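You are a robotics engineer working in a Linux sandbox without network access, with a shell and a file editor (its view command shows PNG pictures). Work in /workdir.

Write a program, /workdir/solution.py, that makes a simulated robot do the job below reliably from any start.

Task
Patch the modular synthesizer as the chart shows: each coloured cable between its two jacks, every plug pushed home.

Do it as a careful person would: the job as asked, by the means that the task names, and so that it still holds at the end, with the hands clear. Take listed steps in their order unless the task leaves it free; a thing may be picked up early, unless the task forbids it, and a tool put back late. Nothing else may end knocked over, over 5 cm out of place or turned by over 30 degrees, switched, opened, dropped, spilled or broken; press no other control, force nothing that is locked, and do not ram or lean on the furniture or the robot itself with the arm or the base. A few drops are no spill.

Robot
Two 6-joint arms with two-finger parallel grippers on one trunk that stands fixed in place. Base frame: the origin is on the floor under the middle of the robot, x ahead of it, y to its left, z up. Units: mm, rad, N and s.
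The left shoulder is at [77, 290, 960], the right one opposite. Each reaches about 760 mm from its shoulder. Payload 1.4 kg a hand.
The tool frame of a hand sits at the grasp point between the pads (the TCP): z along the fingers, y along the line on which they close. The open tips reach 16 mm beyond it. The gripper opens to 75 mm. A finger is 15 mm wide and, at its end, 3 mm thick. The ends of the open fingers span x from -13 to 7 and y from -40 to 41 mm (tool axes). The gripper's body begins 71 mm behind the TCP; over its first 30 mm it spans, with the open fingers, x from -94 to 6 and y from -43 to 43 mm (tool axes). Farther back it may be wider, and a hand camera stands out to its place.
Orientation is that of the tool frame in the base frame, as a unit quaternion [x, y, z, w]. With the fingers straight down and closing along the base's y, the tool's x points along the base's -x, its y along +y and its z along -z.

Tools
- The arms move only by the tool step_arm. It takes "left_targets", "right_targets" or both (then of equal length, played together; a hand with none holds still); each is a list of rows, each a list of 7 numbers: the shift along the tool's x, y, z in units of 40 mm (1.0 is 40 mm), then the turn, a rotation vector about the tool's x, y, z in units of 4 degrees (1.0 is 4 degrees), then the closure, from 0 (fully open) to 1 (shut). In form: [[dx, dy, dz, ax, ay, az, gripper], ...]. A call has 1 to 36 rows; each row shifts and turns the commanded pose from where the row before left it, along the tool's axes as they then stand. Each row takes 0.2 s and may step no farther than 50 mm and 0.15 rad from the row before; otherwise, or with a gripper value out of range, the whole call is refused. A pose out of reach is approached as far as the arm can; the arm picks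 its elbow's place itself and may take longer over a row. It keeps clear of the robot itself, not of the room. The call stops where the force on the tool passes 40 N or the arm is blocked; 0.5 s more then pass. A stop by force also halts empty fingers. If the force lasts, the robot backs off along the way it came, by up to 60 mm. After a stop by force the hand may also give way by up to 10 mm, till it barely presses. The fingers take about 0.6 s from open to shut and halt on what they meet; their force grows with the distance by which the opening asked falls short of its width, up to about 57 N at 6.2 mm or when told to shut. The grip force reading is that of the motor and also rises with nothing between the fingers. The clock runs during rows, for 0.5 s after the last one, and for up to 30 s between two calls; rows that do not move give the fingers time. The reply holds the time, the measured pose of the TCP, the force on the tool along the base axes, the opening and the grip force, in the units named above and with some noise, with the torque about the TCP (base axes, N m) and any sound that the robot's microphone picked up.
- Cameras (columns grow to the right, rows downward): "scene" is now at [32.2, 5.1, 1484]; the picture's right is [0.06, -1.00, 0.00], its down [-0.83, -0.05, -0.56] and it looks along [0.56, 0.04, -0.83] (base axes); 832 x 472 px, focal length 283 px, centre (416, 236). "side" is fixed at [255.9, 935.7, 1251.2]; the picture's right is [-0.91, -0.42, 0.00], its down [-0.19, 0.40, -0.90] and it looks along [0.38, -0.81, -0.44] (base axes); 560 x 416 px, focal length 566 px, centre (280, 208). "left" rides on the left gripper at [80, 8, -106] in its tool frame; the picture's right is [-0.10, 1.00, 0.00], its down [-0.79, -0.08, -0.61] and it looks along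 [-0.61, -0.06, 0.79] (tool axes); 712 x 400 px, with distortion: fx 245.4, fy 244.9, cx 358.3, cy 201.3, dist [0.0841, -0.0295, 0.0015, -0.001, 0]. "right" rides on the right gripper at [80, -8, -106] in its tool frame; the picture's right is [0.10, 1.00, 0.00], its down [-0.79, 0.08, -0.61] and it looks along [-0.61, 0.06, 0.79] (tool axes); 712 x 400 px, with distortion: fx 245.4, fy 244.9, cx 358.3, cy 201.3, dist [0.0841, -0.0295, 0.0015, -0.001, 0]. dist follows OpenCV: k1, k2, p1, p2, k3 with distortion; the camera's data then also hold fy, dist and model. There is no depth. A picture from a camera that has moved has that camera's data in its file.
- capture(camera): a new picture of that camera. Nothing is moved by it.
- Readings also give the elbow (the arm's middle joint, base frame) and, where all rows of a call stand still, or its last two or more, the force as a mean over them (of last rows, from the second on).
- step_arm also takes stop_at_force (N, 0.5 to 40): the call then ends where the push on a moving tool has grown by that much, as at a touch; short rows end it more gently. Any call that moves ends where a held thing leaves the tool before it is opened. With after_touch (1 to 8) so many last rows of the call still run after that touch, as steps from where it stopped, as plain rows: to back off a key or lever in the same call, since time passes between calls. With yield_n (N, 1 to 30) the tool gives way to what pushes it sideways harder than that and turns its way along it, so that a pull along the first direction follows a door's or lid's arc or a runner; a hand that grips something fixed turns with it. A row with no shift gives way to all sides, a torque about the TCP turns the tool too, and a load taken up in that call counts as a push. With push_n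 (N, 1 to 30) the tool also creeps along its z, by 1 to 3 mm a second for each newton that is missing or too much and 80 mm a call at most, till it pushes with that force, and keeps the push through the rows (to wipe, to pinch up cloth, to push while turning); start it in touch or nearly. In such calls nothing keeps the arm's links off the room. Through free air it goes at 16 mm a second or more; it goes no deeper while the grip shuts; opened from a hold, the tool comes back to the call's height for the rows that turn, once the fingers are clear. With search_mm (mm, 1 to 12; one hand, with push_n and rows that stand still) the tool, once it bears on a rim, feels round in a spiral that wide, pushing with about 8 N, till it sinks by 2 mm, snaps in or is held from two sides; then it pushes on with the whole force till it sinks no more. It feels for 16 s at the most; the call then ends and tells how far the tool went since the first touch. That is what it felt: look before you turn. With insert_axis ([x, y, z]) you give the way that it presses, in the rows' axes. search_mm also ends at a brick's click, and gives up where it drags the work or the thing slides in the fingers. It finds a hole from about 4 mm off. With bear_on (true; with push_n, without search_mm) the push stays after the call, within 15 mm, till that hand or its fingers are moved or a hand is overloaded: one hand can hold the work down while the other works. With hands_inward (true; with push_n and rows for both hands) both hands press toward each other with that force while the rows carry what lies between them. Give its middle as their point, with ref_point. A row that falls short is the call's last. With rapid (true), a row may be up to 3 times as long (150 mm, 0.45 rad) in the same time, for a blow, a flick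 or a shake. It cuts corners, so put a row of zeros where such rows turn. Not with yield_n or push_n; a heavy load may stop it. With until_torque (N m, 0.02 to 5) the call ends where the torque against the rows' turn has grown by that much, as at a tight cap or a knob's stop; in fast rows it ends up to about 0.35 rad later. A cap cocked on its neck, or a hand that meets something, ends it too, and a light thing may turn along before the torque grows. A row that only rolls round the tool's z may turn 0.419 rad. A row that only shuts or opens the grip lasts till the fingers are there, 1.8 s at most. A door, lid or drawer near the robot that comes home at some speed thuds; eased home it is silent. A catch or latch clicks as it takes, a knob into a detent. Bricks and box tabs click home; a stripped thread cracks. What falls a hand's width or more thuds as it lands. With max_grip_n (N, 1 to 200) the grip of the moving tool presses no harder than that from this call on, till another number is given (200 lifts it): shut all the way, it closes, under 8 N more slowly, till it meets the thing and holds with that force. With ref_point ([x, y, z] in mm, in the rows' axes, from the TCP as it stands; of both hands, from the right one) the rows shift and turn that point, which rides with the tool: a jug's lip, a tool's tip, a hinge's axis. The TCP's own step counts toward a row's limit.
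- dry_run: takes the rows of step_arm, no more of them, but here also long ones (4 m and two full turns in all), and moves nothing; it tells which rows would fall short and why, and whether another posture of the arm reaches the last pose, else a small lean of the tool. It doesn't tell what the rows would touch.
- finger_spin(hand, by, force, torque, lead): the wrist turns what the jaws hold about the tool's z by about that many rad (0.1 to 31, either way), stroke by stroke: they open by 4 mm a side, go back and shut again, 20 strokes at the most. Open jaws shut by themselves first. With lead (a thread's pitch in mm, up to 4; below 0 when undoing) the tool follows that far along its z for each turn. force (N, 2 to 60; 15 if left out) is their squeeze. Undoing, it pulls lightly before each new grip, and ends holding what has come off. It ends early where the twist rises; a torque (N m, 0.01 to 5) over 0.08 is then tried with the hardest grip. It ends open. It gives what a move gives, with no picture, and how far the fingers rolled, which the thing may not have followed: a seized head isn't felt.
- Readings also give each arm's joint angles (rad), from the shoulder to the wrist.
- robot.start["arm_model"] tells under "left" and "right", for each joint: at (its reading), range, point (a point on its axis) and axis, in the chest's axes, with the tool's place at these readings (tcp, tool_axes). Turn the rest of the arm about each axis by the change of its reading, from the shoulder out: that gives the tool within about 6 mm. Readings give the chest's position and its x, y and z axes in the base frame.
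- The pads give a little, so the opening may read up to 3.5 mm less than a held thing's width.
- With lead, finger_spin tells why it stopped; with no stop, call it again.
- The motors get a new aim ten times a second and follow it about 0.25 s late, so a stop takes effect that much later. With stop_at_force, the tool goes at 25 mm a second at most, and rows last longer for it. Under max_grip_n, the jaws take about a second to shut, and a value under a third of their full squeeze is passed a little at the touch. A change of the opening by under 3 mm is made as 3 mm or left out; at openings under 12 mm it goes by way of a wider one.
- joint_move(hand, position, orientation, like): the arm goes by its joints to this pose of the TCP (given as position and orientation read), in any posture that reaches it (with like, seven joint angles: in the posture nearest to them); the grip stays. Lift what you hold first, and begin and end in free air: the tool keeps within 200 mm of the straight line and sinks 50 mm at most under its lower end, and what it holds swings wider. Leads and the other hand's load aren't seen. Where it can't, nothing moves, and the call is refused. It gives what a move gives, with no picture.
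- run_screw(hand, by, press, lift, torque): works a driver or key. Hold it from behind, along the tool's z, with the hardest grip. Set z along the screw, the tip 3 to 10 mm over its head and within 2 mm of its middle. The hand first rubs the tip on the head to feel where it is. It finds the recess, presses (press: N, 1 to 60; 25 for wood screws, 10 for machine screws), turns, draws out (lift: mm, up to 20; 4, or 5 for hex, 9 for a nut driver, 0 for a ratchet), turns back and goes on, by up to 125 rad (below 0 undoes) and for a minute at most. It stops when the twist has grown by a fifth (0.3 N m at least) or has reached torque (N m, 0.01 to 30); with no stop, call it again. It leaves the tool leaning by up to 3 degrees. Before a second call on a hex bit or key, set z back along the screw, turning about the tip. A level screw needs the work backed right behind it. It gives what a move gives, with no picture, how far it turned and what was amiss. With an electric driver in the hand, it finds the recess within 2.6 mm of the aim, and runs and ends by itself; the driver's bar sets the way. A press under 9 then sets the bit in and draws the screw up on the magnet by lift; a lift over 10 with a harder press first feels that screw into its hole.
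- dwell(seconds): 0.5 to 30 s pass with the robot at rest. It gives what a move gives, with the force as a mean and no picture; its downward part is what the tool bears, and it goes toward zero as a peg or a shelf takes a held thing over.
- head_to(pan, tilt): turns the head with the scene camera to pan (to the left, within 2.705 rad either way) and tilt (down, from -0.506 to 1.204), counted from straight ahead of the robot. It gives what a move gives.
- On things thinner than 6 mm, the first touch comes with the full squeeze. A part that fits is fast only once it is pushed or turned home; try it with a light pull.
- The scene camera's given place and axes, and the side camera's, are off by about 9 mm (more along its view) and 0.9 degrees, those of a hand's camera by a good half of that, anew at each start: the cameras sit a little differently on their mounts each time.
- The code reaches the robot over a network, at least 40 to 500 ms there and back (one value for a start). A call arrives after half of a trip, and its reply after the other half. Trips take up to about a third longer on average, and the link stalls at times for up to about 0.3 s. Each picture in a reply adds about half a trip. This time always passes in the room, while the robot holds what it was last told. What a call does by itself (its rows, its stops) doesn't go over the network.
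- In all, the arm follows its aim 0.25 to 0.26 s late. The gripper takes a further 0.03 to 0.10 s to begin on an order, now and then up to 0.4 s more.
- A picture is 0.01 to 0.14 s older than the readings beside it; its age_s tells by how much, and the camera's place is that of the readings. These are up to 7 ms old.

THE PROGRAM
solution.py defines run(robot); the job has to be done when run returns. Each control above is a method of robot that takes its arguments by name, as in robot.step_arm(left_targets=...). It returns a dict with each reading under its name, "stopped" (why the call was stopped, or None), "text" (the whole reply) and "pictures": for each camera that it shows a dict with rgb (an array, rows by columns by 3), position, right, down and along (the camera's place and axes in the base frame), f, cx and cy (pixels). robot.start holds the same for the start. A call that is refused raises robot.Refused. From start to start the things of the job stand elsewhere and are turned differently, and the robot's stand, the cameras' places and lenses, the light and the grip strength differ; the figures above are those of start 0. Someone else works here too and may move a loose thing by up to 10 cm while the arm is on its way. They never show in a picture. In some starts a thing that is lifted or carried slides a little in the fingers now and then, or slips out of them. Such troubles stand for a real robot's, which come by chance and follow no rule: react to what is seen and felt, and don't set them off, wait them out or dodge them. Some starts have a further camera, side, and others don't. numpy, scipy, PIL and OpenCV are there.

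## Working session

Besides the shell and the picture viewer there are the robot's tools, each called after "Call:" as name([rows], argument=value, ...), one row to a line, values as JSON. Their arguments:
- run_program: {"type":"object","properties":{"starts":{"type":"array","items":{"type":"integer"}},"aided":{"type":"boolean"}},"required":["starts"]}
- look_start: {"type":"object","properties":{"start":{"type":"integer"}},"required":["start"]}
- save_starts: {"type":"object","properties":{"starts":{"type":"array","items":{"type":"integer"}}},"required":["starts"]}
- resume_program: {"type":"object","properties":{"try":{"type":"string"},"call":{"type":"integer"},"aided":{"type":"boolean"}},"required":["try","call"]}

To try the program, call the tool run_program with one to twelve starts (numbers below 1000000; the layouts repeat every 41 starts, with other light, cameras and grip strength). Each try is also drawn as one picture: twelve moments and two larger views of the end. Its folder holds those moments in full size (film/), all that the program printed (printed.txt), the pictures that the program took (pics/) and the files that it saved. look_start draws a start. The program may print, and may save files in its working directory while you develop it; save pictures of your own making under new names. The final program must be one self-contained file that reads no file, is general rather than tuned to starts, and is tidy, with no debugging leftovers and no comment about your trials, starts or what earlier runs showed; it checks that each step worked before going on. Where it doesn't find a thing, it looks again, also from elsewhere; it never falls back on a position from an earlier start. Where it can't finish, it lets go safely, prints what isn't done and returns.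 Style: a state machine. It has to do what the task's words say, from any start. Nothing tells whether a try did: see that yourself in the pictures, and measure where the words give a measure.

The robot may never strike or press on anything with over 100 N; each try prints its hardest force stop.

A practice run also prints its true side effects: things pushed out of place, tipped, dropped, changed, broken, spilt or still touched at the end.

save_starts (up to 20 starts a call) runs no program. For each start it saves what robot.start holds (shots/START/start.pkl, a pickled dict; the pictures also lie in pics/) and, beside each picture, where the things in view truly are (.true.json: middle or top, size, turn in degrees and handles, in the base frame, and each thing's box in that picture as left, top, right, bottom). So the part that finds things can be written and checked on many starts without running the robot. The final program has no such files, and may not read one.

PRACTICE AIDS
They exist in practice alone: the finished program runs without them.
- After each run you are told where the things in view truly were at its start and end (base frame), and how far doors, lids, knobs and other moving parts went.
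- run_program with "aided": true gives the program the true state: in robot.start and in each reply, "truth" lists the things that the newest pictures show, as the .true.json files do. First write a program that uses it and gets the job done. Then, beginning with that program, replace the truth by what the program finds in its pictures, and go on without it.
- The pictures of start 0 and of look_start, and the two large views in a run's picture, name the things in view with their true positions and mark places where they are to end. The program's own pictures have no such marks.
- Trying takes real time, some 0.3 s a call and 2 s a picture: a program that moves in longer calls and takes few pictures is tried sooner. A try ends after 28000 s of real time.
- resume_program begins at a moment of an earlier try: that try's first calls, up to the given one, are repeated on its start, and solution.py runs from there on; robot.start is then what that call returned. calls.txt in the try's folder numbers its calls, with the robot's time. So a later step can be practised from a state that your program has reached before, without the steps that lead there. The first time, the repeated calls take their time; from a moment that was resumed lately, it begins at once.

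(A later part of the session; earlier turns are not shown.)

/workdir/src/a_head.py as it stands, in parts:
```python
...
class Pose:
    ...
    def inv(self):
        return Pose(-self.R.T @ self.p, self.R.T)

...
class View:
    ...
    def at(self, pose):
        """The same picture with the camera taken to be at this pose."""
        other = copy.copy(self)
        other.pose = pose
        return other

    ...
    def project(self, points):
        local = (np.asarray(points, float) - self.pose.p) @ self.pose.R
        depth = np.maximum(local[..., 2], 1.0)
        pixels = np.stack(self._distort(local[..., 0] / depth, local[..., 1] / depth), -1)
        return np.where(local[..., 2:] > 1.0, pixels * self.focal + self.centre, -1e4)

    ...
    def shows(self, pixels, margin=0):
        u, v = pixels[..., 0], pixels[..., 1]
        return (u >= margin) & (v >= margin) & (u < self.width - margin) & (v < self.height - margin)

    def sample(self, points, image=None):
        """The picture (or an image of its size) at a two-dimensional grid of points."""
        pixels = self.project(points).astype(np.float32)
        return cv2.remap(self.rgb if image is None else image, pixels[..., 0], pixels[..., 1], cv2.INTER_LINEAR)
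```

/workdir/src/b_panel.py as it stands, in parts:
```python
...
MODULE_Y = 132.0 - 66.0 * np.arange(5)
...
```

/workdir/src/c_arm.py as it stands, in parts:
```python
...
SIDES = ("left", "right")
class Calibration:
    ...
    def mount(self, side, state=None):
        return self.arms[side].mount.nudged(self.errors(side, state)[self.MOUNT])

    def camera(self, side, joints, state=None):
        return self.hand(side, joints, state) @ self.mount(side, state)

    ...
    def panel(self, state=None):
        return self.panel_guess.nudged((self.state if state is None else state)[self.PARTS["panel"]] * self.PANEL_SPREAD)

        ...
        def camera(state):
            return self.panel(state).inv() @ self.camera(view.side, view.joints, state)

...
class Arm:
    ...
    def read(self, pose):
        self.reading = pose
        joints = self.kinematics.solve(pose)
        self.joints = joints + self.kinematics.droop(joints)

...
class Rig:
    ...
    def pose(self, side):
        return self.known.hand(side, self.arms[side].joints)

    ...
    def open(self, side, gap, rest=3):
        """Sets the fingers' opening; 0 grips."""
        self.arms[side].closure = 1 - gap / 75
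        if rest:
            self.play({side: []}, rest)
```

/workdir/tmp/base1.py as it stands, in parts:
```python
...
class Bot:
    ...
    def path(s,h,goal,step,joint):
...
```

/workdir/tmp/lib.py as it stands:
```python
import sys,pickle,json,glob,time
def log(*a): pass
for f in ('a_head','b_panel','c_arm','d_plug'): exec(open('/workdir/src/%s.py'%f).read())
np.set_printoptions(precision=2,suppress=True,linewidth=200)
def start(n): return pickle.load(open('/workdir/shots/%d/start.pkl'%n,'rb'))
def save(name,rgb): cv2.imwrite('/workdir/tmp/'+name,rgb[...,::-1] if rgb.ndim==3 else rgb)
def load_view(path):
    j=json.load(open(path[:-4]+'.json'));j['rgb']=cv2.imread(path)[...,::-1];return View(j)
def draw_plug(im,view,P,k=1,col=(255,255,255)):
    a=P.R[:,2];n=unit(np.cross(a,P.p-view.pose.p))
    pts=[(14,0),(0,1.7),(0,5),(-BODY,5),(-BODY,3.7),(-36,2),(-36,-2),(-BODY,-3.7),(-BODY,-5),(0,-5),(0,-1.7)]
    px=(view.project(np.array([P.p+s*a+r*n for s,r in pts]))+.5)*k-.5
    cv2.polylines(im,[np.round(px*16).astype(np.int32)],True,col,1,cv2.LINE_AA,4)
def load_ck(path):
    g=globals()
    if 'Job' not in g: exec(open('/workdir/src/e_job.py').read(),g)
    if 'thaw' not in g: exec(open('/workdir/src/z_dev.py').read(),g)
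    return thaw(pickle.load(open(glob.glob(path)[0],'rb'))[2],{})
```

Call:
run_program(starts=[410,865,1359,1935,4150,10260,40971,136,220,303,82018,492019])

```text
start 410: the program ran to its end; ended at 706 s after 462 calls; force stops 0; side effects: none; picture: runs/026_start410/film.png
truly, at the start (base frame, mm): yellow synth cable middle [593.0, 29.0, 751.0]; yellow mini plug middle [482.0, 47.0, 754.0], turned -90.0 degrees; yellow mini plug middle [482.0, 11.0, 754.0], turned -90.0 degrees; red synth cable middle [593.0, -40.0, 751.0]; red mini plug middle [482.0, -23.0, 754.0], turned -90.0 degrees; red mini plug middle [482.0, -59.0, 754.0], turned -90.0 degrees; blue synth cable middle [593.0, -181.0, 751.0]; blue mini plug middle [482.0, -163.0, 754.0], turned -90.0 degrees; blue mini plug middle [482.0, -199.0, 754.0], turned -90.0 degrees; green synth cable middle [593.0, 99.0, 751.0]; green mini plug middle [482.0, 117.0, 754.0], turned -90.0 degrees; green mini plug middle [482.0, 81.0, 754.0], turned -90.0 degrees; purple synth cable middle [593.0, -111.0, 751.0]; purple mini plug middle [482.0, -93.0, 754.0], turned -90.0 degrees; purple mini plug middle [482.0, -129.0, 754.0], turned -90.0 degrees; modular gain knob middle [604.0, 214.0, 796.0], turned to 218.0 degrees (shut 0.0, open 270.0)
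truly, at the end (base frame, mm): yellow synth cable middle [551.0, 465.0, 831.0]; yellow mini plug middle [491.0, 416.0, 799.0], turned 18.0 degrees; yellow mini plug middle [482.0, 481.0, 799.0], turned 72.0 degrees; red synth cable middle [560.0, 396.0, 824.0]; red mini plug middle [500.0, 350.0, 799.0], turned 10.0 degrees; red mini plug middle [495.0, 383.0, 799.0], turned 77.0 degrees; blue synth cable middle [568.0, 287.0, 825.0]; blue mini plug middle [517.0, 219.0, 799.0], turned 2.0 degrees; blue mini plug middle [504.0, 318.0, 799.0], turned 75.0 degrees; green synth cable middle [557.0, 384.0, 815.0]; green mini plug middle [508.0, 285.0, 799.0], turned -6.0 degrees; green mini plug middle [526.0, 470.0, 799.0], turned 67.0 degrees; purple synth cable middle [590.0, 270.0, 819.0]; purple mini plug middle [561.0, 208.0, 799.0], turned 16.0 degrees; purple mini plug middle [513.0, 252.0, 799.0], turned 92.0 degrees; modular tempo knob middle [570.0, 476.0, 796.0], turned to 70.0 degrees (shut 0.0, open 270.0)
truly, parts that move: modular gain knob turns from 0 (shut) to 270 (open) degrees: 218 at the start, 218 to 218 on the way, 218 at the end; modular tempo knob turns from 0 (shut) to 270 (open) degrees: 70 at the start, 70 to 70 on the way, 70 at the end; modular decay knob turns from 0 (shut) to 270 (open) degrees: 181 at the start, 181 to 181 on the way, 181 at the end; modular tune knob turns from 0 (shut) to 270 (open) degrees: 107 at the start, 107 to 107 on the way, 107 at the end; modular cutoff knob turns from 0 (shut) to 270 (open) degrees: 144 at the start, 144 to 144 on the way, 144 at the end
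The patch is complete.

start 865: the program ran to its end; ended at 784 s after 494 calls; force stops 0; side effects: none; picture: runs/026_start865/film.png
truly, at the start (base frame, mm): yellow synth cable middle [539.0, 50.0, 751.0]; yellow mini plug middle [427.0, 66.0, 754.0], turned -89.0 degrees; yellow mini plug middle [428.0, 30.0, 754.0], turned -89.0 degrees; red synth cable middle [540.0, -20.0, 751.0]; red mini plug middle [429.0, -4.0, 754.0], turned -89.0 degrees; red mini plug middle [429.0, -40.0, 754.0], turned -89.0 degrees; blue synth cable middle [542.0, -160.0, 751.0]; blue mini plug middle [431.0, -144.0, 754.0], turned -89.0 degrees; blue mini plug middle [432.0, -180.0, 754.0], turned -89.0 degrees; green synth cable middle [538.0, 120.0, 751.0]; green mini plug middle [426.0, 136.0, 754.0], turned -89.0 degrees; green mini plug middle [427.0, 100.0, 754.0], turned -89.0 degrees; purple synth cable middle [541.0, -90.0, 751.0]; purple mini plug middle [430.0, -74.0, 754.0], turned -89.0 degrees; purple mini plug middle [430.0, -110.0, 754.0], turned -89.0 degrees; cable board middle [513.0, -20.0, 744.0], turned -89.0 degrees
truly, at the end (base frame, mm): yellow synth cable middle [523.0, 480.0, 834.0]; yellow mini plug middle [450.0, 452.0, 799.0], turned -13.0 degrees; yellow mini plug middle [462.0, 517.0, 799.0], turned 48.0 degrees; red synth cable middle [509.0, 411.0, 823.0]; red mini plug middle [438.0, 387.0, 799.0], turned -11.0 degrees; red mini plug middle [444.0, 420.0, 799.0], turned 49.0 degrees; blue synth cable middle [482.0, 307.0, 827.0]; blue mini plug middle [413.0, 258.0, 799.0], turned -7.0 degrees; blue mini plug middle [431.0, 355.0, 799.0], turned 51.0 degrees; green synth cable middle [503.0, 401.0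, 816.0]; green mini plug middle [425.0, 322.0, 799.0], turned -13.0 degrees; green mini plug middle [500.0, 493.0, 799.0], turned 32.0 degrees; purple synth cable middle [498.0, 284.0, 820.0]; purple mini plug middle [451.0, 233.0, 799.0], turned -10.0 degrees; purple mini plug middle [419.0, 290.0, 799.0], turned 48.0 degrees; modular synthesizer middle [484.0, 362.0, 765.0], turned -101.0 degrees
truly, parts that move: modular cutoff knob turns from 0 (shut) to 270 (open) degrees: 144 at the start, 144 to 144 on the way, 144 at the end; modular decay knob turns from 0 (shut) to 270 (open) degrees: 181 at the start, 181 to 181 on the way, 181 at the end; modular tempo knob turns from 0 (shut) to 270 (open) degrees: 70 at the start, 70 to 70 on the way, 70 at the end; modular gain knob turns from 0 (shut) to 270 (open) degrees: 218 at the start, 218 to 218 on the way, 218 at the end; modular tune knob turns from 0 (shut) to 270 (open) degrees: 107 at the start, 107 to 107 on the way, 107 at the end
The patch is complete.

start 1359: the program ran to its end; ended at 825 s after 535 calls; force stops 0; side effects: none; picture: runs/026_start1359/film.png
truly, at the start (base frame, mm): yellow synth cable middle [567.0, 20.0, 751.0]; yellow mini plug middle [459.0, 53.0, 754.0], turned -98.0 degrees; yellow mini plug middle [454.0, 18.0, 754.0], turned -98.0 degrees; red synth cable middle [557.0, -49.0, 751.0]; red mini plug middle [450.0, -16.0, 754.0], turned -98.0 degrees; red mini plug middle [445.0, -52.0, 754.0], turned -98.0 degrees; blue synth cable middle [538.0, -188.0, 751.0]; blue mini plug middle [430.0, -155.0, 754.0], turned -98.0 degrees; blue mini plug middle [426.0, -190.0, 754.0], turned -98.0 degrees; green synth cable middle [576.0,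 90.0, 751.0]; green mini plug middle [469.0, 123.0, 754.0], turned -98.0 degrees; green mini plug middle [464.0, 87.0, 754.0], turned -98.0 degrees; purple synth cable middle [547.0, -118.0, 751.0]; purple mini plug middle [440.0, -85.0, 754.0], turned -98.0 degrees; purple mini plug middle [435.0, -121.0, 754.0], turned -98.0 degrees; modular gain knob middle [598.0, 216.0, 796.0], turned to 218.0 degrees (shut 0.0, open 270.0)
truly, at the end (base frame, mm): yellow synth cable middle [609.0, 475.0, 825.0]; yellow mini plug middle [541.0, 440.0, 799.0], turned -3.0 degrees; yellow mini plug middle [550.0, 506.0, 799.0], turned 73.0 degrees; red synth cable middle [602.0, 397.0, 824.0]; red mini plug middle [532.0, 375.0, 799.0], turned -10.0 degrees; red mini plug middle [537.0, 408.0, 799.0], turned 59.0 degrees; blue synth cable middle [580.0, 298.0, 827.0]; blue mini plug middle [515.0, 244.0, 799.0], turned -11.0 degrees; blue mini plug middle [528.0, 342.0, 799.0], turned 55.0 degrees; green synth cable middle [582.0, 406.0, 821.0]; green mini plug middle [589.0, 484.0, 799.0], turned -103.0 degrees; green mini plug middle [524.0, 309.0, 799.0], turned -17.0 degrees; purple synth cable middle [598.0, 275.0, 820.0]; purple mini plug middle [554.0, 222.0, 799.0], turned -4.0 degrees; purple mini plug middle [519.0, 277.0, 799.0], turned 57.0 degrees; modular synthesizer middle [580.0, 352.0, 765.0], turned -98.0 degrees
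truly, parts that move: modular gain knob turns from 0 (shut) to 270 (open) degrees: 218 at the start, 218 to 218 on the way, 218 at the end; modular decay knob turns from 0 (shut) to 270 (open) degrees: 181 at the start, 181 to 181 on the way, 181 at the end; modular tempo knob turns from 0 (shut) to 270 (open) degrees: 70 at the start, 70 to 70 on the way, 70 at the end; modular cutoff knob turns from 0 (shut) to 270 (open) degrees: 144 at the start, 144 to 144 on the way, 144 at the end; modular tune knob turns from 0 (shut) to 270 (open) degrees: 107 at the start, 107 to 107 on the way, 107 at the end
The patch is complete.

start 1935: the program ran to its end; ended at 752 s after 464 calls; force stops 0; side effects: none; picture: runs/026_start1935/film.png
truly, at the start (base frame, mm): yellow synth cable middle [522.0, 27.0, 751.0]; yellow mini plug middle [411.0, 41.0, 754.0], turned -88.0 degrees; yellow mini plug middle [412.0, 6.0, 754.0], turned -88.0 degrees; red synth cable middle [524.0, -43.0, 751.0]; red mini plug middle [413.0, -28.0, 754.0], turned -88.0 degrees; red mini plug middle [414.0, -64.0, 754.0], turned -88.0 degrees; blue synth cable middle [529.0, -183.0, 751.0]; blue mini plug middle [417.0, -168.0, 754.0], turned -88.0 degrees; blue mini plug middle [418.0, -204.0, 754.0], turned -88.0 degrees; green synth cable middle [520.0, 97.0, 751.0]; green mini plug middle [409.0, 111.0, 754.0], turned -88.0 degrees; green mini plug middle [410.0, 76.0, 754.0], turned -88.0 degrees; purple synth cable middle [526.0, -113.0, 751.0]; purple mini plug middle [415.0, -98.0, 754.0], turned -88.0 degrees; purple mini plug middle [416.0, -134.0, 754.0], turned -88.0 degrees; cable board middle [497.0, -44.0, 744.0], turned -88.0 degrees
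truly, at the end (base frame, mm): yellow synth cable middle [497.0, 480.0, 831.0]; yellow mini plug middle [437.0, 431.0, 799.0], turned 12.0 degrees; yellow mini plug middle [429.0, 497.0, 799.0], turned 67.0 degrees; red synth cable middle [508.0, 408.0, 824.0]; red mini plug middle [446.0, 366.0, 799.0], turned 6.0 degrees; red mini plug middle [441.0, 398.0, 799.0], turned 75.0 degrees; blue synth cable middle [517.0, 301.0, 836.0]; blue mini plug middle [462.0, 235.0, 799.0], turned 4.0 degrees; blue mini plug middle [450.0, 333.0, 799.0], turned 73.0 degrees; green synth cable middle [502.0, 400.0, 815.0]; green mini plug middle [454.0, 300.0, 799.0], turned 8.0 degrees; green mini plug middle [472.0, 486.0, 799.0], turned 70.0 degrees; purple synth cable middle [535.0, 286.0, 821.0]; purple mini plug middle [506.0, 224.0, 799.0], turned 13.0 degrees; purple mini plug middle [458.0, 267.0, 799.0], turned 67.0 degrees; modular tempo knob middle [516.0, 491.0, 796.0], turned to 70.0 degrees (shut 0.0, open 270.0)
truly, parts that move: modular tempo knob turns from 0 (shut) to 270 (open) degrees: 70 at the start, 70 to 70 on the way, 70 at the end; modular gain knob turns from 0 (shut) to 270 (open) degrees: 218 at the start, 218 to 218 on the way, 218 at the end; modular decay knob turns from 0 (shut) to 270 (open) degrees: 181 at the start, 181 to 181 on the way, 181 at the end; modular cutoff knob turns from 0 (shut) to 270 (open) degrees: 144 at the start, 144 to 144 on the way, 144 at the end; modular tune knob turns from 0 (shut) to 270 (open) degrees: 107 at the start, 107 to 107 on the way, 107 at the end
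The patch is complete.

start 4150: the program ran to its end; ended at 897 s after 485 calls; force stops 0; side effects: none; picture: runs/026_start4150/film.png
truly, at the start (base frame, mm): yellow synth cable middle [523.0, -58.0, 751.0]; yellow mini plug middle [411.0, -42.0, 754.0], turned -89.0 degrees; yellow mini plug middle [412.0, -78.0, 754.0], turned -89.0 degrees; red synth cable middle [524.0, -128.0, 751.0]; red mini plug middle [413.0, -112.0, 754.0], turned -89.0 degrees; red mini plug middle [414.0, -148.0, 754.0], turned -89.0 degrees; blue synth cable middle [527.0, -268.0, 751.0]; blue mini plug middle [416.0, -252.0, 754.0], turned -89.0 degrees; blue mini plug middle [417.0, -288.0, 754.0], turned -89.0 degrees; green synth cable middle [521.0, 12.0, 751.0]; green mini plug middle [410.0, 28.0, 754.0], turned -89.0 degrees; green mini plug middle [411.0, -8.0, 754.0], turned -89.0 degrees; purple synth cable middle [526.0, -198.0, 751.0]; purple mini plug middle [414.0, -182.0, 754.0], turned -89.0 degrees; purple mini plug middle [415.0, -218.0, 754.0], turned -89.0 degrees; modular gain knob middle [477.0, 129.0, 796.0], turned to 218.0 degrees (shut 0.0, open 270.0)
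truly, at the end (base frame, mm): yellow synth cable middle [534.0, 379.0, 830.0]; yellow mini plug middle [458.0, 359.0, 799.0], turned -19.0 degrees; yellow mini plug middle [478.0, 422.0, 799.0], turned 38.0 degrees; red synth cable middle [512.0, 312.0, 824.0]; red mini plug middle [439.0, 296.0, 799.0], turned -16.0 degrees; red mini plug middle [448.0, 328.0, 799.0], turned 60.0 degrees; blue synth cable middle [473.0, 212.0, 827.0]; blue mini plug middle [399.0, 170.0, 799.0], turned -12.0 degrees; blue mini plug middle [429.0, 265.0, 799.0], turned 52.0 degrees; green synth cable middle [505.0, 306.0, 816.0]; green mini plug middle [419.0, 233.0, 799.0], turned -17.0 degrees; green mini plug middle [513.0, 394.0, 799.0], turned 37.0 degrees; purple synth cable middle [487.0, 187.0, 819.0]; purple mini plug middle [435.0, 142.0, 799.0], turned -14.0 degrees; purple mini plug middle [409.0, 202.0, 799.0], turned 52.0 degrees; modular tempo knob middle [555.0, 381.0, 796.0], turned to 70.0 degrees (shut 0.0, open 270.0)
truly, parts that move: modular gain knob turns from 0 (shut) to 270 (open) degrees: 218 at the start, 218 to 218 on the way, 218 at the end; modular tempo knob turns from 0 (shut) to 270 (open) degrees: 70 at the start, 70 to 70 on the way, 70 at the end; modular cutoff knob turns from 0 (shut) to 270 (open) degrees: 144 at the start, 144 to 144 on the way, 144 at the end; modular tune knob turns from 0 (shut) to 270 (open) degrees: 107 at the start, 107 to 107 on the way, 107 at the end; modular decay knob turns from 0 (shut) to 270 (open) degrees: 181 at the start, 181 to 181 on the way, 181 at the end
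The patch is complete.

start 10260: the program ran to its end; ended at 689 s after 484 calls; force stops 1, the hardest at 40 N; side effects: none; picture: runs/026_start10260/film.png
truly, at the start (base frame, mm): yellow synth cable middle [541.0, -24.0, 751.0]; yellow mini plug middle [430.0, -5.0, 754.0], turned -90.0 degrees; yellow mini plug middle [430.0, -41.0, 754.0], turned -90.0 degrees; red synth cable middle [540.0, -94.0, 751.0]; red mini plug middle [430.0, -75.0, 754.0], turned -90.0 degrees; red mini plug middle [429.0, -111.0, 754.0], turned -90.0 degrees; blue synth cable middle [539.0, -234.0, 751.0]; blue mini plug middle [429.0, -215.0, 754.0], turned -90.0 degrees; blue mini plug middle [428.0, -251.0, 754.0], turned -90.0 degrees; green synth cable middle [541.0, 46.0, 751.0]; green mini plug middle [431.0, 65.0, 754.0], turned -90.0 degrees; green mini plug middle [430.0, 29.0, 754.0], turned -90.0 degrees; purple synth cable middle [540.0, -164.0, 751.0]; purple mini plug middle [429.0, -145.0, 754.0], turned -90.0 degrees; purple mini plug middle [429.0, -181.0, 754.0], turned -90.0 degrees; modular gain knob middle [523.0, 147.0, 796.0], turned to 218.0 degrees (shut 0.0, open 270.0)
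truly, at the end (base frame, mm): yellow synth cable middle [552.0, 400.0, 829.0]; yellow mini plug middle [478.0, 373.0, 799.0], turned -11.0 degrees; yellow mini plug middle [491.0, 438.0, 799.0], turned 52.0 degrees; red synth cable middle [536.0, 334.0, 826.0]; red mini plug middle [466.0, 309.0, 799.0], turned -21.0 degrees; red mini plug middle [472.0, 341.0, 799.0], turned 49.0 degrees; blue synth cable middle [509.0, 229.0, 828.0]; blue mini plug middle [441.0, 179.0, 799.0], turned -13.0 degrees; blue mini plug middle [460.0, 276.0, 799.0], turned 60.0 degrees; green synth cable middle [531.0, 323.0, 816.0]; green mini plug middle [454.0, 244.0, 799.0], turned -32.0 degrees; green mini plug middle [529.0, 414.0, 799.0], turned 35.0 degrees; purple synth cable middle [526.0, 206.0, 820.0]; purple mini plug middle [480.0, 155.0, 799.0], turned -11.0 degrees; purple mini plug middle [448.0, 211.0, 799.0], turned 51.0 degrees; modular tempo knob middle [572.0, 406.0, 796.0], turned to 70.0 degrees (shut 0.0, open 270.0)
truly, parts that move: modular gain knob turns from 0 (shut) to 270 (open) degrees: 218 at the start, 218 to 218 on the way, 218 at the end; modular tempo knob turns from 0 (shut) to 270 (open) degrees: 70 at the start, 70 to 70 on the way, 70 at the end; modular cutoff knob turns from 0 (shut) to 270 (open) degrees: 144 at the start, 144 to 144 on the way, 144 at the end; modular tune knob turns from 0 (shut) to 270 (open) degrees: 107 at the start, 107 to 107 on the way, 107 at the end; modular decay knob turns from 0 (shut) to 270 (open) degrees: 181 at the start, 181 to 181 on the way, 181 at the end
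The patch is complete.

start 40971: the program ran to its end; ended at 689 s after 475 calls; force stops 0; side effects: none; picture: runs/026_start40971/film.png
truly, at the start (base frame, mm): yellow synth cable middle [543.0, 35.0, 751.0]; yellow mini plug middle [433.0, 59.0, 754.0], turned -93.0 degrees; yellow mini plug middle [431.0, 23.0, 754.0], turned -93.0 degrees; red synth cable middle [539.0, -35.0, 751.0]; red mini plug middle [429.0, -11.0, 754.0], turned -93.0 degrees; red mini plug middle [427.0, -47.0, 754.0], turned -93.0 degrees; blue synth cable middle [530.0, -175.0, 751.0]; blue mini plug middle [421.0, -151.0, 754.0], turned -93.0 degrees; blue mini plug middle [419.0, -186.0, 754.0], turned -93.0 degrees; green synth cable middle [547.0, 104.0, 751.0]; green mini plug middle [437.0, 129.0, 754.0], turned -93.0 degrees; green mini plug middle [435.0, 93.0, 754.0], turned -93.0 degrees; purple synth cable middle [534.0, -105.0, 751.0]; purple mini plug middle [425.0, -81.0, 754.0], turned -93.0 degrees; purple mini plug middle [423.0, -117.0, 754.0], turned -93.0 degrees; modular gain knob middle [547.0, 244.0, 796.0], turned to 218.0 degrees (shut 0.0, open 270.0)
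truly, at the end (base frame, mm): yellow synth cable middle [502.0, 495.0, 830.0]; yellow mini plug middle [440.0, 449.0, 799.0], turned -4.0 degrees; yellow mini plug middle [434.0, 514.0, 799.0], turned 86.0 degrees; red synth cable middle [508.0, 424.0, 825.0]; red mini plug middle [447.0, 383.0, 799.0], turned 7.0 degrees; red mini plug middle [443.0, 416.0, 799.0], turned 80.0 degrees; blue synth cable middle [517.0, 314.0, 834.0]; blue mini plug middle [460.0, 252.0, 799.0], turned -1.0 degrees; blue mini plug middle [450.0, 350.0, 799.0], turned 68.0 degrees; green synth cable middle [505.0, 415.0, 815.0]; green mini plug middle [453.0, 317.0, 799.0], turned 4.0 degrees; green mini plug middle [477.0, 502.0, 799.0], turned 68.0 degrees; purple synth cable middle [529.0, 305.0, 823.0]; purple mini plug middle [503.0, 239.0, 799.0], turned 4.0 degrees; purple mini plug middle [456.0, 284.0, 799.0], turned 70.0 degrees; modular tempo knob middle [521.0, 506.0, 796.0], turned to 70.0 degrees (shut 0.0, open 270.0)
truly, parts that move: modular gain knob turns from 0 (shut) to 270 (open) degrees: 218 at the start, 218 to 218 on the way, 218 at the end; modular tempo knob turns from 0 (shut) to 270 (open) degrees: 70 at the start, 70 to 70 on the way, 70 at the end; modular decay knob turns from 0 (shut) to 270 (open) degrees: 181 at the start, 181 to 181 on the way, 181 at the end; modular tune knob turns from 0 (shut) to 270 (open) degrees: 107 at the start, 107 to 107 on the way, 107 at the end; modular cutoff knob turns from 0 (shut) to 270 (open) degrees: 144 at the start, 144 to 144 on the way, 144 at the end
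The patch is complete.

start 136: the program ran to its end; ended at 724 s after 512 calls; force stops 1, the hardest at 40 N; side effects: none; picture: runs/026_start136/film.png
truly, at the start (base frame, mm): yellow synth cable middle [559.0, -73.0, 751.0]; yellow mini plug middle [447.0, -68.0, 754.0], turned -83.0 degrees; yellow mini plug middle [451.0, -103.0, 754.0], turned -83.0 degrees; red synth cable middle [567.0, -142.0, 751.0]; red mini plug middle [455.0, -137.0, 754.0], turned -83.0 degrees; red mini plug middle [459.0, -173.0, 754.0], turned -83.0 degrees; blue synth cable middle [583.0, -281.0, 751.0]; blue mini plug middle [471.0, -276.0, 754.0], turned -83.0 degrees; blue mini plug middle [475.0, -312.0, 754.0], turned -83.0 degrees; green synth cable middle [551.0, -3.0, 751.0]; green mini plug middle [439.0, 2.0, 754.0], turned -83.0 degrees; green mini plug middle [443.0, -34.0, 754.0], turned -83.0 degrees; purple synth cable middle [575.0, -212.0, 751.0]; purple mini plug middle [463.0, -207.0, 754.0], turned -83.0 degrees; purple mini plug middle [467.0, -242.0, 754.0], turned -83.0 degrees; cable board middle [540.0, -145.0, 744.0], turned -83.0 degrees
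truly, at the end (base frame, mm): yellow synth cable middle [567.0, 393.0, 828.0]; yellow mini plug middle [507.0, 344.0, 799.0], turned 7.0 degrees; yellow mini plug middle [499.0, 409.0, 799.0], turned 68.0 degrees; red synth cable middle [575.0, 322.0, 826.0]; red mini plug middle [515.0, 278.0, 799.0], turned 8.0 degrees; red mini plug middle [511.0, 311.0, 799.0], turned 67.0 degrees; blue synth cable middle [581.0, 214.0, 829.0]; blue mini plug middle [531.0, 147.0, 799.0], turned 4.0 degrees; blue mini plug middle [519.0, 245.0, 799.0], turned 70.0 degrees; green synth cable middle [574.0, 311.0, 815.0]; green mini plug middle [523.0, 213.0, 799.0], turned 2.0 degrees; green mini plug middle [543.0, 398.0, 799.0], turned 70.0 degrees; purple synth cable middle [603.0, 198.0, 822.0]; purple mini plug middle [574.0, 136.0, 799.0], turned 8.0 degrees; purple mini plug middle [527.0, 180.0, 799.0], turned 69.0 degrees; modular tempo knob middle [586.0, 403.0, 796.0], turned to 70.0 degrees (shut 0.0, open 270.0)
truly, parts that move: modular tempo knob turns from 0 (shut) to 270 (open) degrees: 70 at the start, 70 to 70 on the way, 70 at the end; modular gain knob turns from 0 (shut) to 270 (open) degrees: 218 at the start, 218 to 218 on the way, 218 at the end; modular cutoff knob turns from 0 (shut) to 270 (open) degrees: 144 at the start, 144 to 144 on the way, 144 at the end; modular decay knob turns from 0 (shut) to 270 (open) degrees: 181 at the start, 181 to 181 on the way, 181 at the end; modular tune knob turns from 0 (shut) to 270 (open) degrees: 107 at the start, 107 to 107 on the way, 107 at the end
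The patch is complete.

start 220: the program ran to its end; ended at 22 s after 13 calls; force stops 0; side effects: none; picture: runs/026_start220/film.png
truly, at the start (base frame, mm): yellow synth cable middle [622.0, -37.0, 751.0]; yellow mini plug middle [511.0, -21.0, 754.0], turned -89.0 degrees; yellow mini plug middle [511.0, -57.0, 754.0], turned -89.0 degrees; red synth cable middle [623.0, -107.0, 751.0]; red mini plug middle [512.0, -91.0, 754.0], turned -89.0 degrees; red mini plug middle [512.0, -127.0, 754.0], turned -89.0 degrees; blue synth cable middle [625.0, -247.0, 751.0]; blue mini plug middle [514.0, -231.0, 754.0], turned -89.0 degrees; blue mini plug middle [515.0, -267.0, 754.0], turned -89.0 degrees; green synth cable middle [621.0, 33.0, 751.0]; green mini plug middle [510.0, 49.0, 754.0], turned -89.0 degrees; green mini plug middle [510.0, 13.0, 754.0], turned -89.0 degrees; purple synth cable middle [624.0, -177.0, 751.0]; purple mini plug middle [513.0, -161.0, 754.0], turned -89.0 degrees; purple mini plug middle [514.0, -197.0, 754.0], turned -89.0 degrees; modular gain knob middle [531.0, 163.0, 796.0], turned to 218.0 degrees (shut 0.0, open 270.0)
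truly, at the end (base frame, mm): yellow synth cable middle [622.0, -37.0, 751.0]; yellow mini plug middle [511.0, -21.0, 754.0], turned -89.0 degrees; yellow mini plug middle [511.0, -57.0, 754.0], turned -89.0 degrees; red synth cable middle [623.0, -107.0, 751.0]; red mini plug middle [512.0, -91.0, 754.0], turned -89.0 degrees; red mini plug middle [512.0, -127.0, 754.0], turned -89.0 degrees; blue synth cable middle [625.0, -247.0, 751.0]; blue mini plug middle [514.0, -231.0, 754.0], turned -89.0 degrees; blue mini plug middle [515.0, -267.0, 754.0], turned -89.0 degrees; green synth cable middle [621.0, 33.0, 751.0]; green mini plug middle [510.0, 49.0, 754.0], turned -89.0 degrees; green mini plug middle [510.0, 13.0, 754.0], turned -89.0 degrees; purple synth cable middle [624.0, -177.0, 751.0]; purple mini plug middle [513.0, -161.0, 754.0], turned -89.0 degrees; purple mini plug middle [514.0, -197.0, 754.0], turned -89.0 degrees; modular tempo knob middle [576.0, 423.0, 796.0], turned to 70.0 degrees (shut 0.0, open 270.0)
truly, parts that move: modular gain knob turns from 0 (shut) to 270 (open) degrees: 218 at the start, 218 to 218 on the way, 218 at the end; modular tempo knob turns from 0 (shut) to 270 (open) degrees: 70 at the start, 70 to 70 on the way, 70 at the end
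The synthesizer and its chart were not found.
Not done: all of it

start 303: the program ran to its end; ended at 790 s after 568 calls; force stops 0; side effects: none; picture: runs/026_start303/film.png
truly, at the start (base frame, mm): yellow synth cable middle [529.0, 50.0, 751.0]; yellow mini plug middle [421.0, 83.0, 754.0], turned -98.0 degrees; yellow mini plug middle [417.0, 47.0, 754.0], turned -98.0 degrees; red synth cable middle [520.0, -19.0, 751.0]; red mini plug middle [412.0, 13.0, 754.0], turned -98.0 degrees; red mini plug middle [407.0, -22.0, 754.0], turned -98.0 degrees; blue synth cable middle [501.0, -158.0, 751.0]; blue mini plug middle [393.0, -125.0, 754.0], turned -98.0 degrees; blue mini plug middle [389.0, -161.0, 754.0], turned -98.0 degrees; green synth cable middle [538.0, 119.0, 751.0]; green mini plug middle [431.0, 152.0, 754.0], turned -98.0 degrees; green mini plug middle [426.0, 116.0, 754.0], turned -98.0 degrees; purple synth cable middle [510.0, -89.0, 751.0]; purple mini plug middle [403.0, -56.0, 754.0], turned -98.0 degrees; purple mini plug middle [398.0, -92.0, 754.0], turned -98.0 degrees; modular gain knob middle [497.0, 251.0, 796.0], turned to 218.0 degrees (shut 0.0, open 270.0)
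truly, at the end (base frame, mm): yellow synth cable middle [498.0, 510.0, 823.0]; yellow mini plug middle [430.0, 472.0, 799.0], turned -4.0 degrees; yellow mini plug middle [436.0, 538.0, 799.0], turned 48.0 degrees; red synth cable middle [493.0, 434.0, 825.0]; red mini plug middle [424.0, 406.0, 799.0], turned -8.0 degrees; red mini plug middle [427.0, 439.0, 799.0], turned 59.0 degrees; blue synth cable middle [482.0, 327.0, 835.0]; blue mini plug middle [413.0, 275.0, 799.0], turned -12.0 degrees; blue mini plug middle [422.0, 373.0, 799.0], turned 62.0 degrees; green synth cable middle [477.0, 436.0, 820.0]; green mini plug middle [476.0, 518.0, 799.0], turned -106.0 degrees; green mini plug middle [419.0, 340.0, 799.0], turned 6.0 degrees; purple synth cable middle [493.0, 313.0, 822.0]; purple mini plug middle [453.0, 255.0, 799.0], turned -7.0 degrees; purple mini plug middle [416.0, 308.0, 799.0], turned 60.0 degrees; modular synthesizer middle [473.0, 385.0, 765.0], turned -95.0 degrees
truly, parts that move: modular gain knob turns from 0 (shut) to 270 (open) degrees: 218 at the start, 218 to 218 on the way, 218 at the end; modular cutoff knob turns from 0 (shut) to 270 (open) degrees: 144 at the start, 144 to 144 on the way, 144 at the end; modular decay knob turns from 0 (shut) to 270 (open) degrees: 181 at the start, 181 to 181 on the way, 181 at the end; modular tune knob turns from 0 (shut) to 270 (open) degrees: 107 at the start, 107 to 107 on the way, 107 at the end; modular tempo knob turns from 0 (shut) to 270 (open) degrees: 70 at the start, 70 to 70 on the way, 70 at the end
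The patch is complete.

start 82018: the program ran to its end; ended at 775 s after 488 calls; force stops 0; side effects: none; picture: runs/026_start82018/film.png
truly, at the start (base frame, mm): yellow synth cable middle [563.0, -12.0, 751.0]; yellow mini plug middle [450.0, -7.0, 754.0], turned -83.0 degrees; yellow mini plug middle [455.0, -42.0, 754.0], turned -83.0 degrees; red synth cable middle [571.0, -81.0, 751.0]; red mini plug middle [459.0, -76.0, 754.0], turned -83.0 degrees; red mini plug middle [463.0, -112.0, 754.0], turned -83.0 degrees; blue synth cable middle [588.0, -220.0, 751.0]; blue mini plug middle [475.0, -215.0, 754.0], turned -83.0 degrees; blue mini plug middle [480.0, -251.0, 754.0], turned -83.0 degrees; green synth cable middle [555.0, 58.0, 751.0]; green mini plug middle [442.0, 63.0, 754.0], turned -83.0 degrees; green mini plug middle [446.0, 27.0, 754.0], turned -83.0 degrees; purple synth cable middle [579.0, -151.0, 751.0]; purple mini plug middle [467.0, -146.0, 754.0], turned -83.0 degrees; purple mini plug middle [471.0, -182.0, 754.0], turned -83.0 degrees; modular gain knob middle [564.0, 164.0, 796.0], turned to 218.0 degrees (shut 0.0, open 270.0)
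truly, at the end (base frame, mm): yellow synth cable middle [555.0, 420.0, 827.0]; yellow mini plug middle [488.0, 383.0, 799.0], turned -5.0 degrees; yellow mini plug middle [491.0, 448.0, 799.0], turned 75.0 degrees; red synth cable middle [552.0, 350.0, 826.0]; red mini plug middle [485.0, 317.0, 799.0], turned 3.0 degrees; red mini plug middle [487.0, 350.0, 799.0], turned 58.0 degrees; blue synth cable middle [539.0, 245.0, 829.0]; blue mini plug middle [479.0, 185.0, 799.0], turned -3.0 degrees; blue mini plug middle [484.0, 284.0, 800.0], turned 59.0 degrees; green synth cable middle [547.0, 340.0, 815.0]; green mini plug middle [482.0, 251.0, 799.0], turned 5.0 degrees; green mini plug middle [533.0, 430.0, 799.0], turned 70.0 degrees; purple synth cable middle [558.0, 224.0, 821.0]; purple mini plug middle [520.0, 166.0, 799.0], turned 5.0 degrees; purple mini plug middle [480.0, 218.0, 799.0], turned 75.0 degrees; modular tempo knob middle [577.0, 428.0, 796.0], turned to 70.0 degrees (shut 0.0, open 270.0)
truly, parts that move: modular gain knob turns from 0 (shut) to 270 (open) degrees: 218 at the start, 218 to 218 on the way, 218 at the end; modular tempo knob turns from 0 (shut) to 270 (open) degrees: 70 at the start, 70 to 70 on the way, 70 at the end; modular decay knob turns from 0 (shut) to 270 (open) degrees: 181 at the start, 181 to 181 on the way, 181 at the end; modular tune knob turns from 0 (shut) to 270 (open) degrees: 107 at the start, 107 to 107 on the way, 107 at the end; modular cutoff knob turns from 0 (shut) to 270 (open) degrees: 144 at the start, 144 to 144 on the way, 144 at the end
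The patch is complete.

start 492019: the program ran to its end; ended at 829 s after 552 calls; force stops 0; side effects: none; picture: runs/026_start492019/film.png
truly, at the start (base frame, mm): yellow synth cable middle [530.0, -65.0, 751.0]; yellow mini plug middle [419.0, -51.0, 754.0], turned -88.0 degrees; yellow mini plug middle [420.0, -87.0, 754.0], turned -88.0 degrees; red synth cable middle [533.0, -134.0, 751.0]; red mini plug middle [421.0, -121.0, 754.0], turned -88.0 degrees; red mini plug middle [423.0, -157.0, 754.0], turned -88.0 degrees; blue synth cable middle [538.0, -274.0, 751.0]; blue mini plug middle [426.0, -261.0, 754.0], turned -88.0 degrees; blue mini plug middle [428.0, -296.0, 754.0], turned -88.0 degrees; green synth cable middle [528.0, 5.0, 751.0]; green mini plug middle [416.0, 19.0, 754.0], turned -88.0 degrees; green mini plug middle [417.0, -17.0, 754.0], turned -88.0 degrees; purple synth cable middle [535.0, -204.0, 751.0]; purple mini plug middle [424.0, -191.0, 754.0], turned -88.0 degrees; purple mini plug middle [425.0, -227.0, 754.0], turned -88.0 degrees; modular gain knob middle [491.0, 143.0, 796.0], turned to 218.0 degrees (shut 0.0, open 270.0)
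truly, at the end (base frame, mm): yellow synth cable middle [559.0, 391.0, 825.0]; yellow mini plug middle [484.0, 374.0, 799.0], turned -15.0 degrees; yellow mini plug middle [506.0, 436.0, 799.0], turned 41.0 degrees; red synth cable middle [534.0, 324.0, 825.0]; red mini plug middle [461.0, 312.0, 799.0], turned -19.0 degrees; red mini plug middle [472.0, 343.0, 799.0], turned 42.0 degrees; blue synth cable middle [490.0, 229.0, 829.0]; blue mini plug middle [416.0, 188.0, 799.0], turned -12.0 degrees; blue mini plug middle [450.0, 281.0, 799.0], turned 48.0 degrees; green synth cable middle [528.0, 317.0, 814.0]; green mini plug middle [438.0, 250.0, 799.0], turned -21.0 degrees; green mini plug middle [540.0, 406.0, 799.0], turned 55.0 degrees; purple synth cable middle [503.0, 202.0, 823.0]; purple mini plug middle [449.0, 158.0, 799.0], turned -12.0 degrees; purple mini plug middle [427.0, 219.0, 799.0], turned 91.0 degrees; modular synthesizer middle [502.0, 280.0, 765.0], turned -110.0 degrees
truly, parts that move: modular gain knob turns from 0 (shut) to 270 (open) degrees: 218 at the start, 218 to 218 on the way, 218 at the end; modular decay knob turns from 0 (shut) to 270 (open) degrees: 181 at the start, 181 to 181 on the way, 181 at the end; modular tempo knob turns from 0 (shut) to 270 (open) degrees: 70 at the start, 70 to 70 on the way, 70 at the end; modular cutoff knob turns from 0 (shut) to 270 (open) degrees: 144 at the start, 144 to 144 on the way, 144 at the end; modular tune knob turns from 0 (shut) to 270 (open) degrees: 107 at the start, 107 to 107 on the way, 107 at the end
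The patch is complete.
```

```bash
cd /workdir; cat runs/026_start220/log.txt; cat > tmp/sum.sh <<'EOF'
#!/bin/bash
# sum.sh RUN
for d in /workdir/runs/$(printf %03d $1)_start*; do f=$d/log.txt; echo "== ${d##*start}: probes $(grep -c '===== probe' $f) shifts $(grep -c '===== shift' $f) lays $(grep -c '===== lay' $f) picks $(grep -c '\] gap ' $f) min take $(grep -E '\] take ' $f | awk '{print $5}' | sort -n | head -1) aim $(grep -E '\] aim ' $f | awk '{print $5}' | sort -n | head -1) marks $(grep -E '\] landmarks ' $f | awk '{print $5}' | sort -n | head -1) nosnap $(grep -E '\] seat .*False' $f | wc -l) maxstand $(grep -E ' standing ' $f | awk '$(NF-1)>0.55{print $NF}' | sort -n | tail -1) $(grep -E '\] (panel|chart) ' $f | awk '{printf "%s %s ", $4, $5}')"; grep -E "SETBACK|left the tool|thud|pop|slid|passed 40|40 N" $f | cut -c1-260; done
EOF
chmod +x tmp/sum.sh; tmp/sum.sh 26; python3 tmp/show.py 26:220 0 20 2 0.8
```

```text
[0 t0 w0] ===== survey None
[3 t4 w5] panel 0.91 [504.14 304.18 788.  ] -10.0
[3 t4 w7] chart 0.81 [0, 4, 2, 0, 0]
[5 t8 w12] panel 0.91 [502.76 300.43 788.  ] -10.0
[5 t8 w13] chart 0.82 [0, 4, 2, 0, 1]
[7 t11 w16] panel 0.91 [506.98 308.92 788.  ] -10.0
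[7 t11 w16] chart 0.81 [1, 4, 2, 0, 2]
[9 t14 w19] panel 0.91 [503.92 295.2  788.  ] -10.0
[9 t14 w20] chart 0.83 [1, 3, 2, 1, 2]
[11 t18 w23] panel 0.35 [394.83 -15.21 752.47] -15.0
[11 t18 w23] ===== report None
== 10260: probes 13 shifts 0 lays 0 picks 12 min take 0.83 aim 0.99 marks 10 nosnap 1 maxstand 1.31 panel 0.91 chart 0.78 panel 0.91 chart 0.79 panel 0.9 chart 0.77 
[229 t327 w276]    # step_arm {} ['stopped in row 1 (right hand): the force on the tool passed its limit at 40 N (the readings are from after the stop); the commanded pose is now the measured one']
== 1359: probes 18 shifts 0 lays 1 picks 11 min take 0.89 aim 1.0 marks 9 nosnap 0 maxstand 1.67 panel 0.82 chart 0.67 
== 136: probes 14 shifts 0 lays 0 picks 13 min take 0.82 aim 1.0 marks 9 nosnap 0 maxstand 1.13 panel 0.91 chart 0.82 
[317 t459 w394]    # step_arm {} ['stopped in row 1 (right hand): the force on the tool passed its limit at 40 N (the readings are from after the stop); the commanded pose is now the measured one']
== 1935: probes 12 shifts 0 lays 0 picks 10 min take 0.91 aim 1.0 marks 9 nosnap 0 maxstand 1.16 panel 0.92 chart 0.84 
== 220: probes 0 shifts 0 lays 0 picks 0 min take  aim  marks  nosnap 0 maxstand  panel 0.91 chart 0.81 panel 0.91 chart 0.82 panel 0.91 chart 0.81 panel 0.91 chart 0.83 panel 0.35 
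== 303: probes 22 shifts 0 lays 1 picks 12 min take 0.83 aim 0.99 marks 9 nosnap 0 maxstand 1.65 panel 0.89 chart 0.74 
== 40971: probes 11 shifts 0 lays 0 picks 12 min take 0.93 aim 1.0 marks 10 nosnap 0 maxstand 0.97 panel 0.84 chart 0.71 
== 410: probes 13 shifts 0 lays 0 picks 10 min take 0.88 aim 1.0 marks 10 nosnap 0 maxstand 1.45 panel 0.91 chart 0.82 panel 0.91 chart 0.84 
== 4150: probes 15 shifts 0 lays 0 picks 11 min take 0.95 aim 0.99 marks 9 nosnap 1 maxstand 1.77 panel 0.9 chart 0.77 
== 492019: probes 24 shifts 0 lays 0 picks 10 min take 0.97 aim 1.0 marks 12 nosnap 0 maxstand 1.33 panel 0.87 chart 0.69 
== 82018: probes 13 shifts 0 lays 0 picks 12 min take 0.81 aim 0.93 marks 10 nosnap 0 maxstand 1.94 panel 0.86 chart 0.7 
== 865: probes 13 shifts 0 lays 0 picks 12 min take 0.93 aim 1.0 marks 10 nosnap 1 maxstand 1.66 panel 0.91 chart 0.83 
5 (1134, 1332, 3)
```

View /workdir/tmp/a.png

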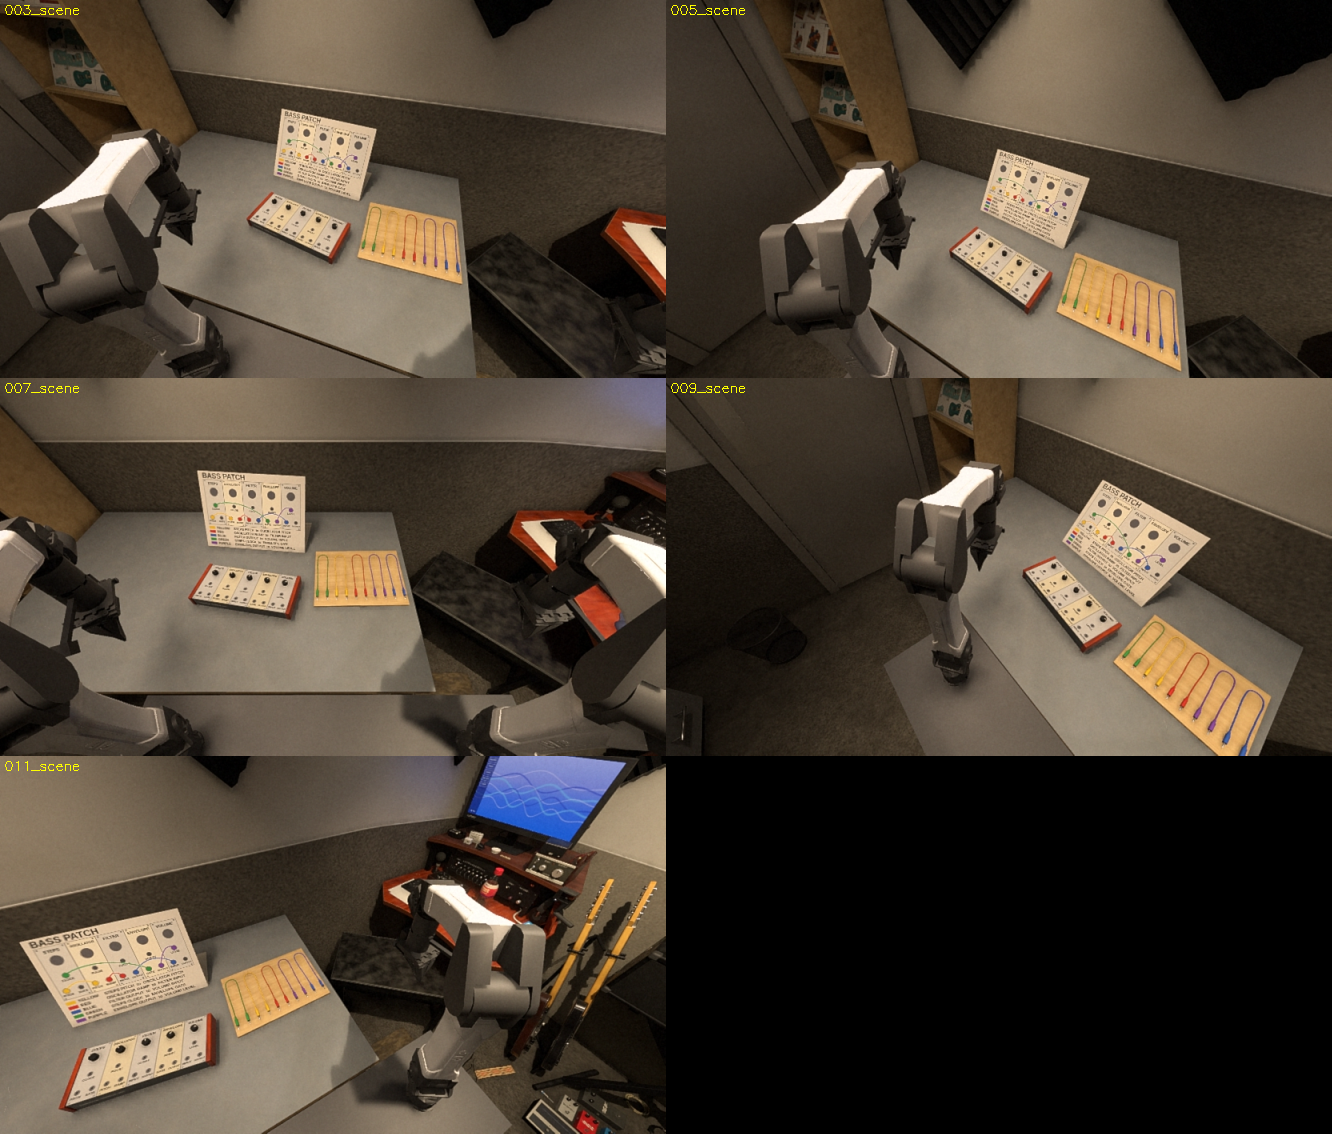

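```bash
cd /workdir && cat tmp/lib.py; ls shots | tr '\n' ' '; cat > tmp/cast.py <<'EOF'
exec(open('/workdir/tmp/lib.py').read())
import os
for run in sorted(glob.glob('runs/02[3-9]_start*')):
    cks=sorted(glob.glob(run+'/ck_*_decide.pk'))
    if not cks: continue
    job=load_ck(cks[0]); job=job[-1] if isinstance(job,tuple) else job
    known=job.known; panel=known.panel(); n0=int(os.path.basename(cks[0]).split('_')[1])
    out=[]
    for side in SIDES:
        arm=job.rig.arms[side]; W=[]
        for f in sorted(glob.glob(run+'/p_0*_%s.png'%side)):
            if int(os.path.basename(f).split('_')[1])>n0: continue
            v=load_view(f); arm.read(v.pose@arm.mount.inv()); v=v.at(known.camera(side,arm.joints))
            pts=panel(np.array([[[x,y+dy,0] for x in (-30,8,18) for dy in (-22,22)] for y in MODULE_Y[::2]]))
            ok=v.shows(v.project(pts),3); rgb=np.float32(v.sample(pts))[ok]
            m=np.median(rgb,axis=0); W.append([m[0]/m[1],m[2]/m[1],m[1]])
        W=np.array(W); out.append('%s r/g %.2f+-%.2f b/g %.2f+-%.2f g %.0f..%.0f'%(side[0],np.median(W[:,0]),W[:,0].std(),np.median(W[:,1]),W[:,1].std(),W[:,2].min(),W[:,2].max()))
    print(run[5:].ljust(16),' | '.join(out))
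EOF
python3 tmp/cast.py
```

```text
import sys,pickle,json,glob,time
def log(*a): pass
for f in ('a_head','b_panel','c_arm','d_plug'): exec(open('/workdir/src/%s.py'%f).read())
np.set_printoptions(precision=2,suppress=True,linewidth=200)
def start(n): return pickle.load(open('/workdir/shots/%d/start.pkl'%n,'rb'))
def save(name,rgb): cv2.imwrite('/workdir/tmp/'+name,rgb[...,::-1] if rgb.ndim==3 else rgb)
def load_view(path):
    j=json.load(open(path[:-4]+'.json'));j['rgb']=cv2.imread(path)[...,::-1];return View(j)
def draw_plug(im,view,P,k=1,col=(255,255,255)):
    a=P.R[:,2];n=unit(np.cross(a,P.p-view.pose.p))
    pts=[(14,0),(0,1.7),(0,5),(-BODY,5),(-BODY,3.7),(-36,2),(-36,-2),(-BODY,-3.7),(-BODY,-5),(0,-5),(0,-1.7)]
    px=(view.project(np.array([P.p+s*a+r*n for s,r in pts]))+.5)*k-.5
    cv2.polylines(im,[np.round(px*16).astype(np.int32)],True,col,1,cv2.LINE_AA,4)
def load_ck(path):
    g=globals()
    if 'Job' not in g: exec(open('/workdir/src/e_job.py').read(),g)
    if 'thaw' not in g: exec(open('/workdir/src/z_dev.py').read(),g)
    return thaw(pickle.load(open(glob.glob(path)[0],'rb'))[2],{})
0 1 10 11 12 13 14 15 16 17 18 19 2 20 21 22 23 24 25 26 27 28 29 3 30 31 32 33 34 35 36 37 38 39 4 5 6 7 8 9 Traceback (most recent call last):
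  File "/workdir/tmp/cast.py", line 11, in <module>
    for f in sorted(glob.glob(run+'/p_0*_%s.png'%side)):
                              ~~~^~~~~~~~~~~~~~~~~~~~
TypeError: unsupported operand type(s) for +: 'function' and 'str'
```

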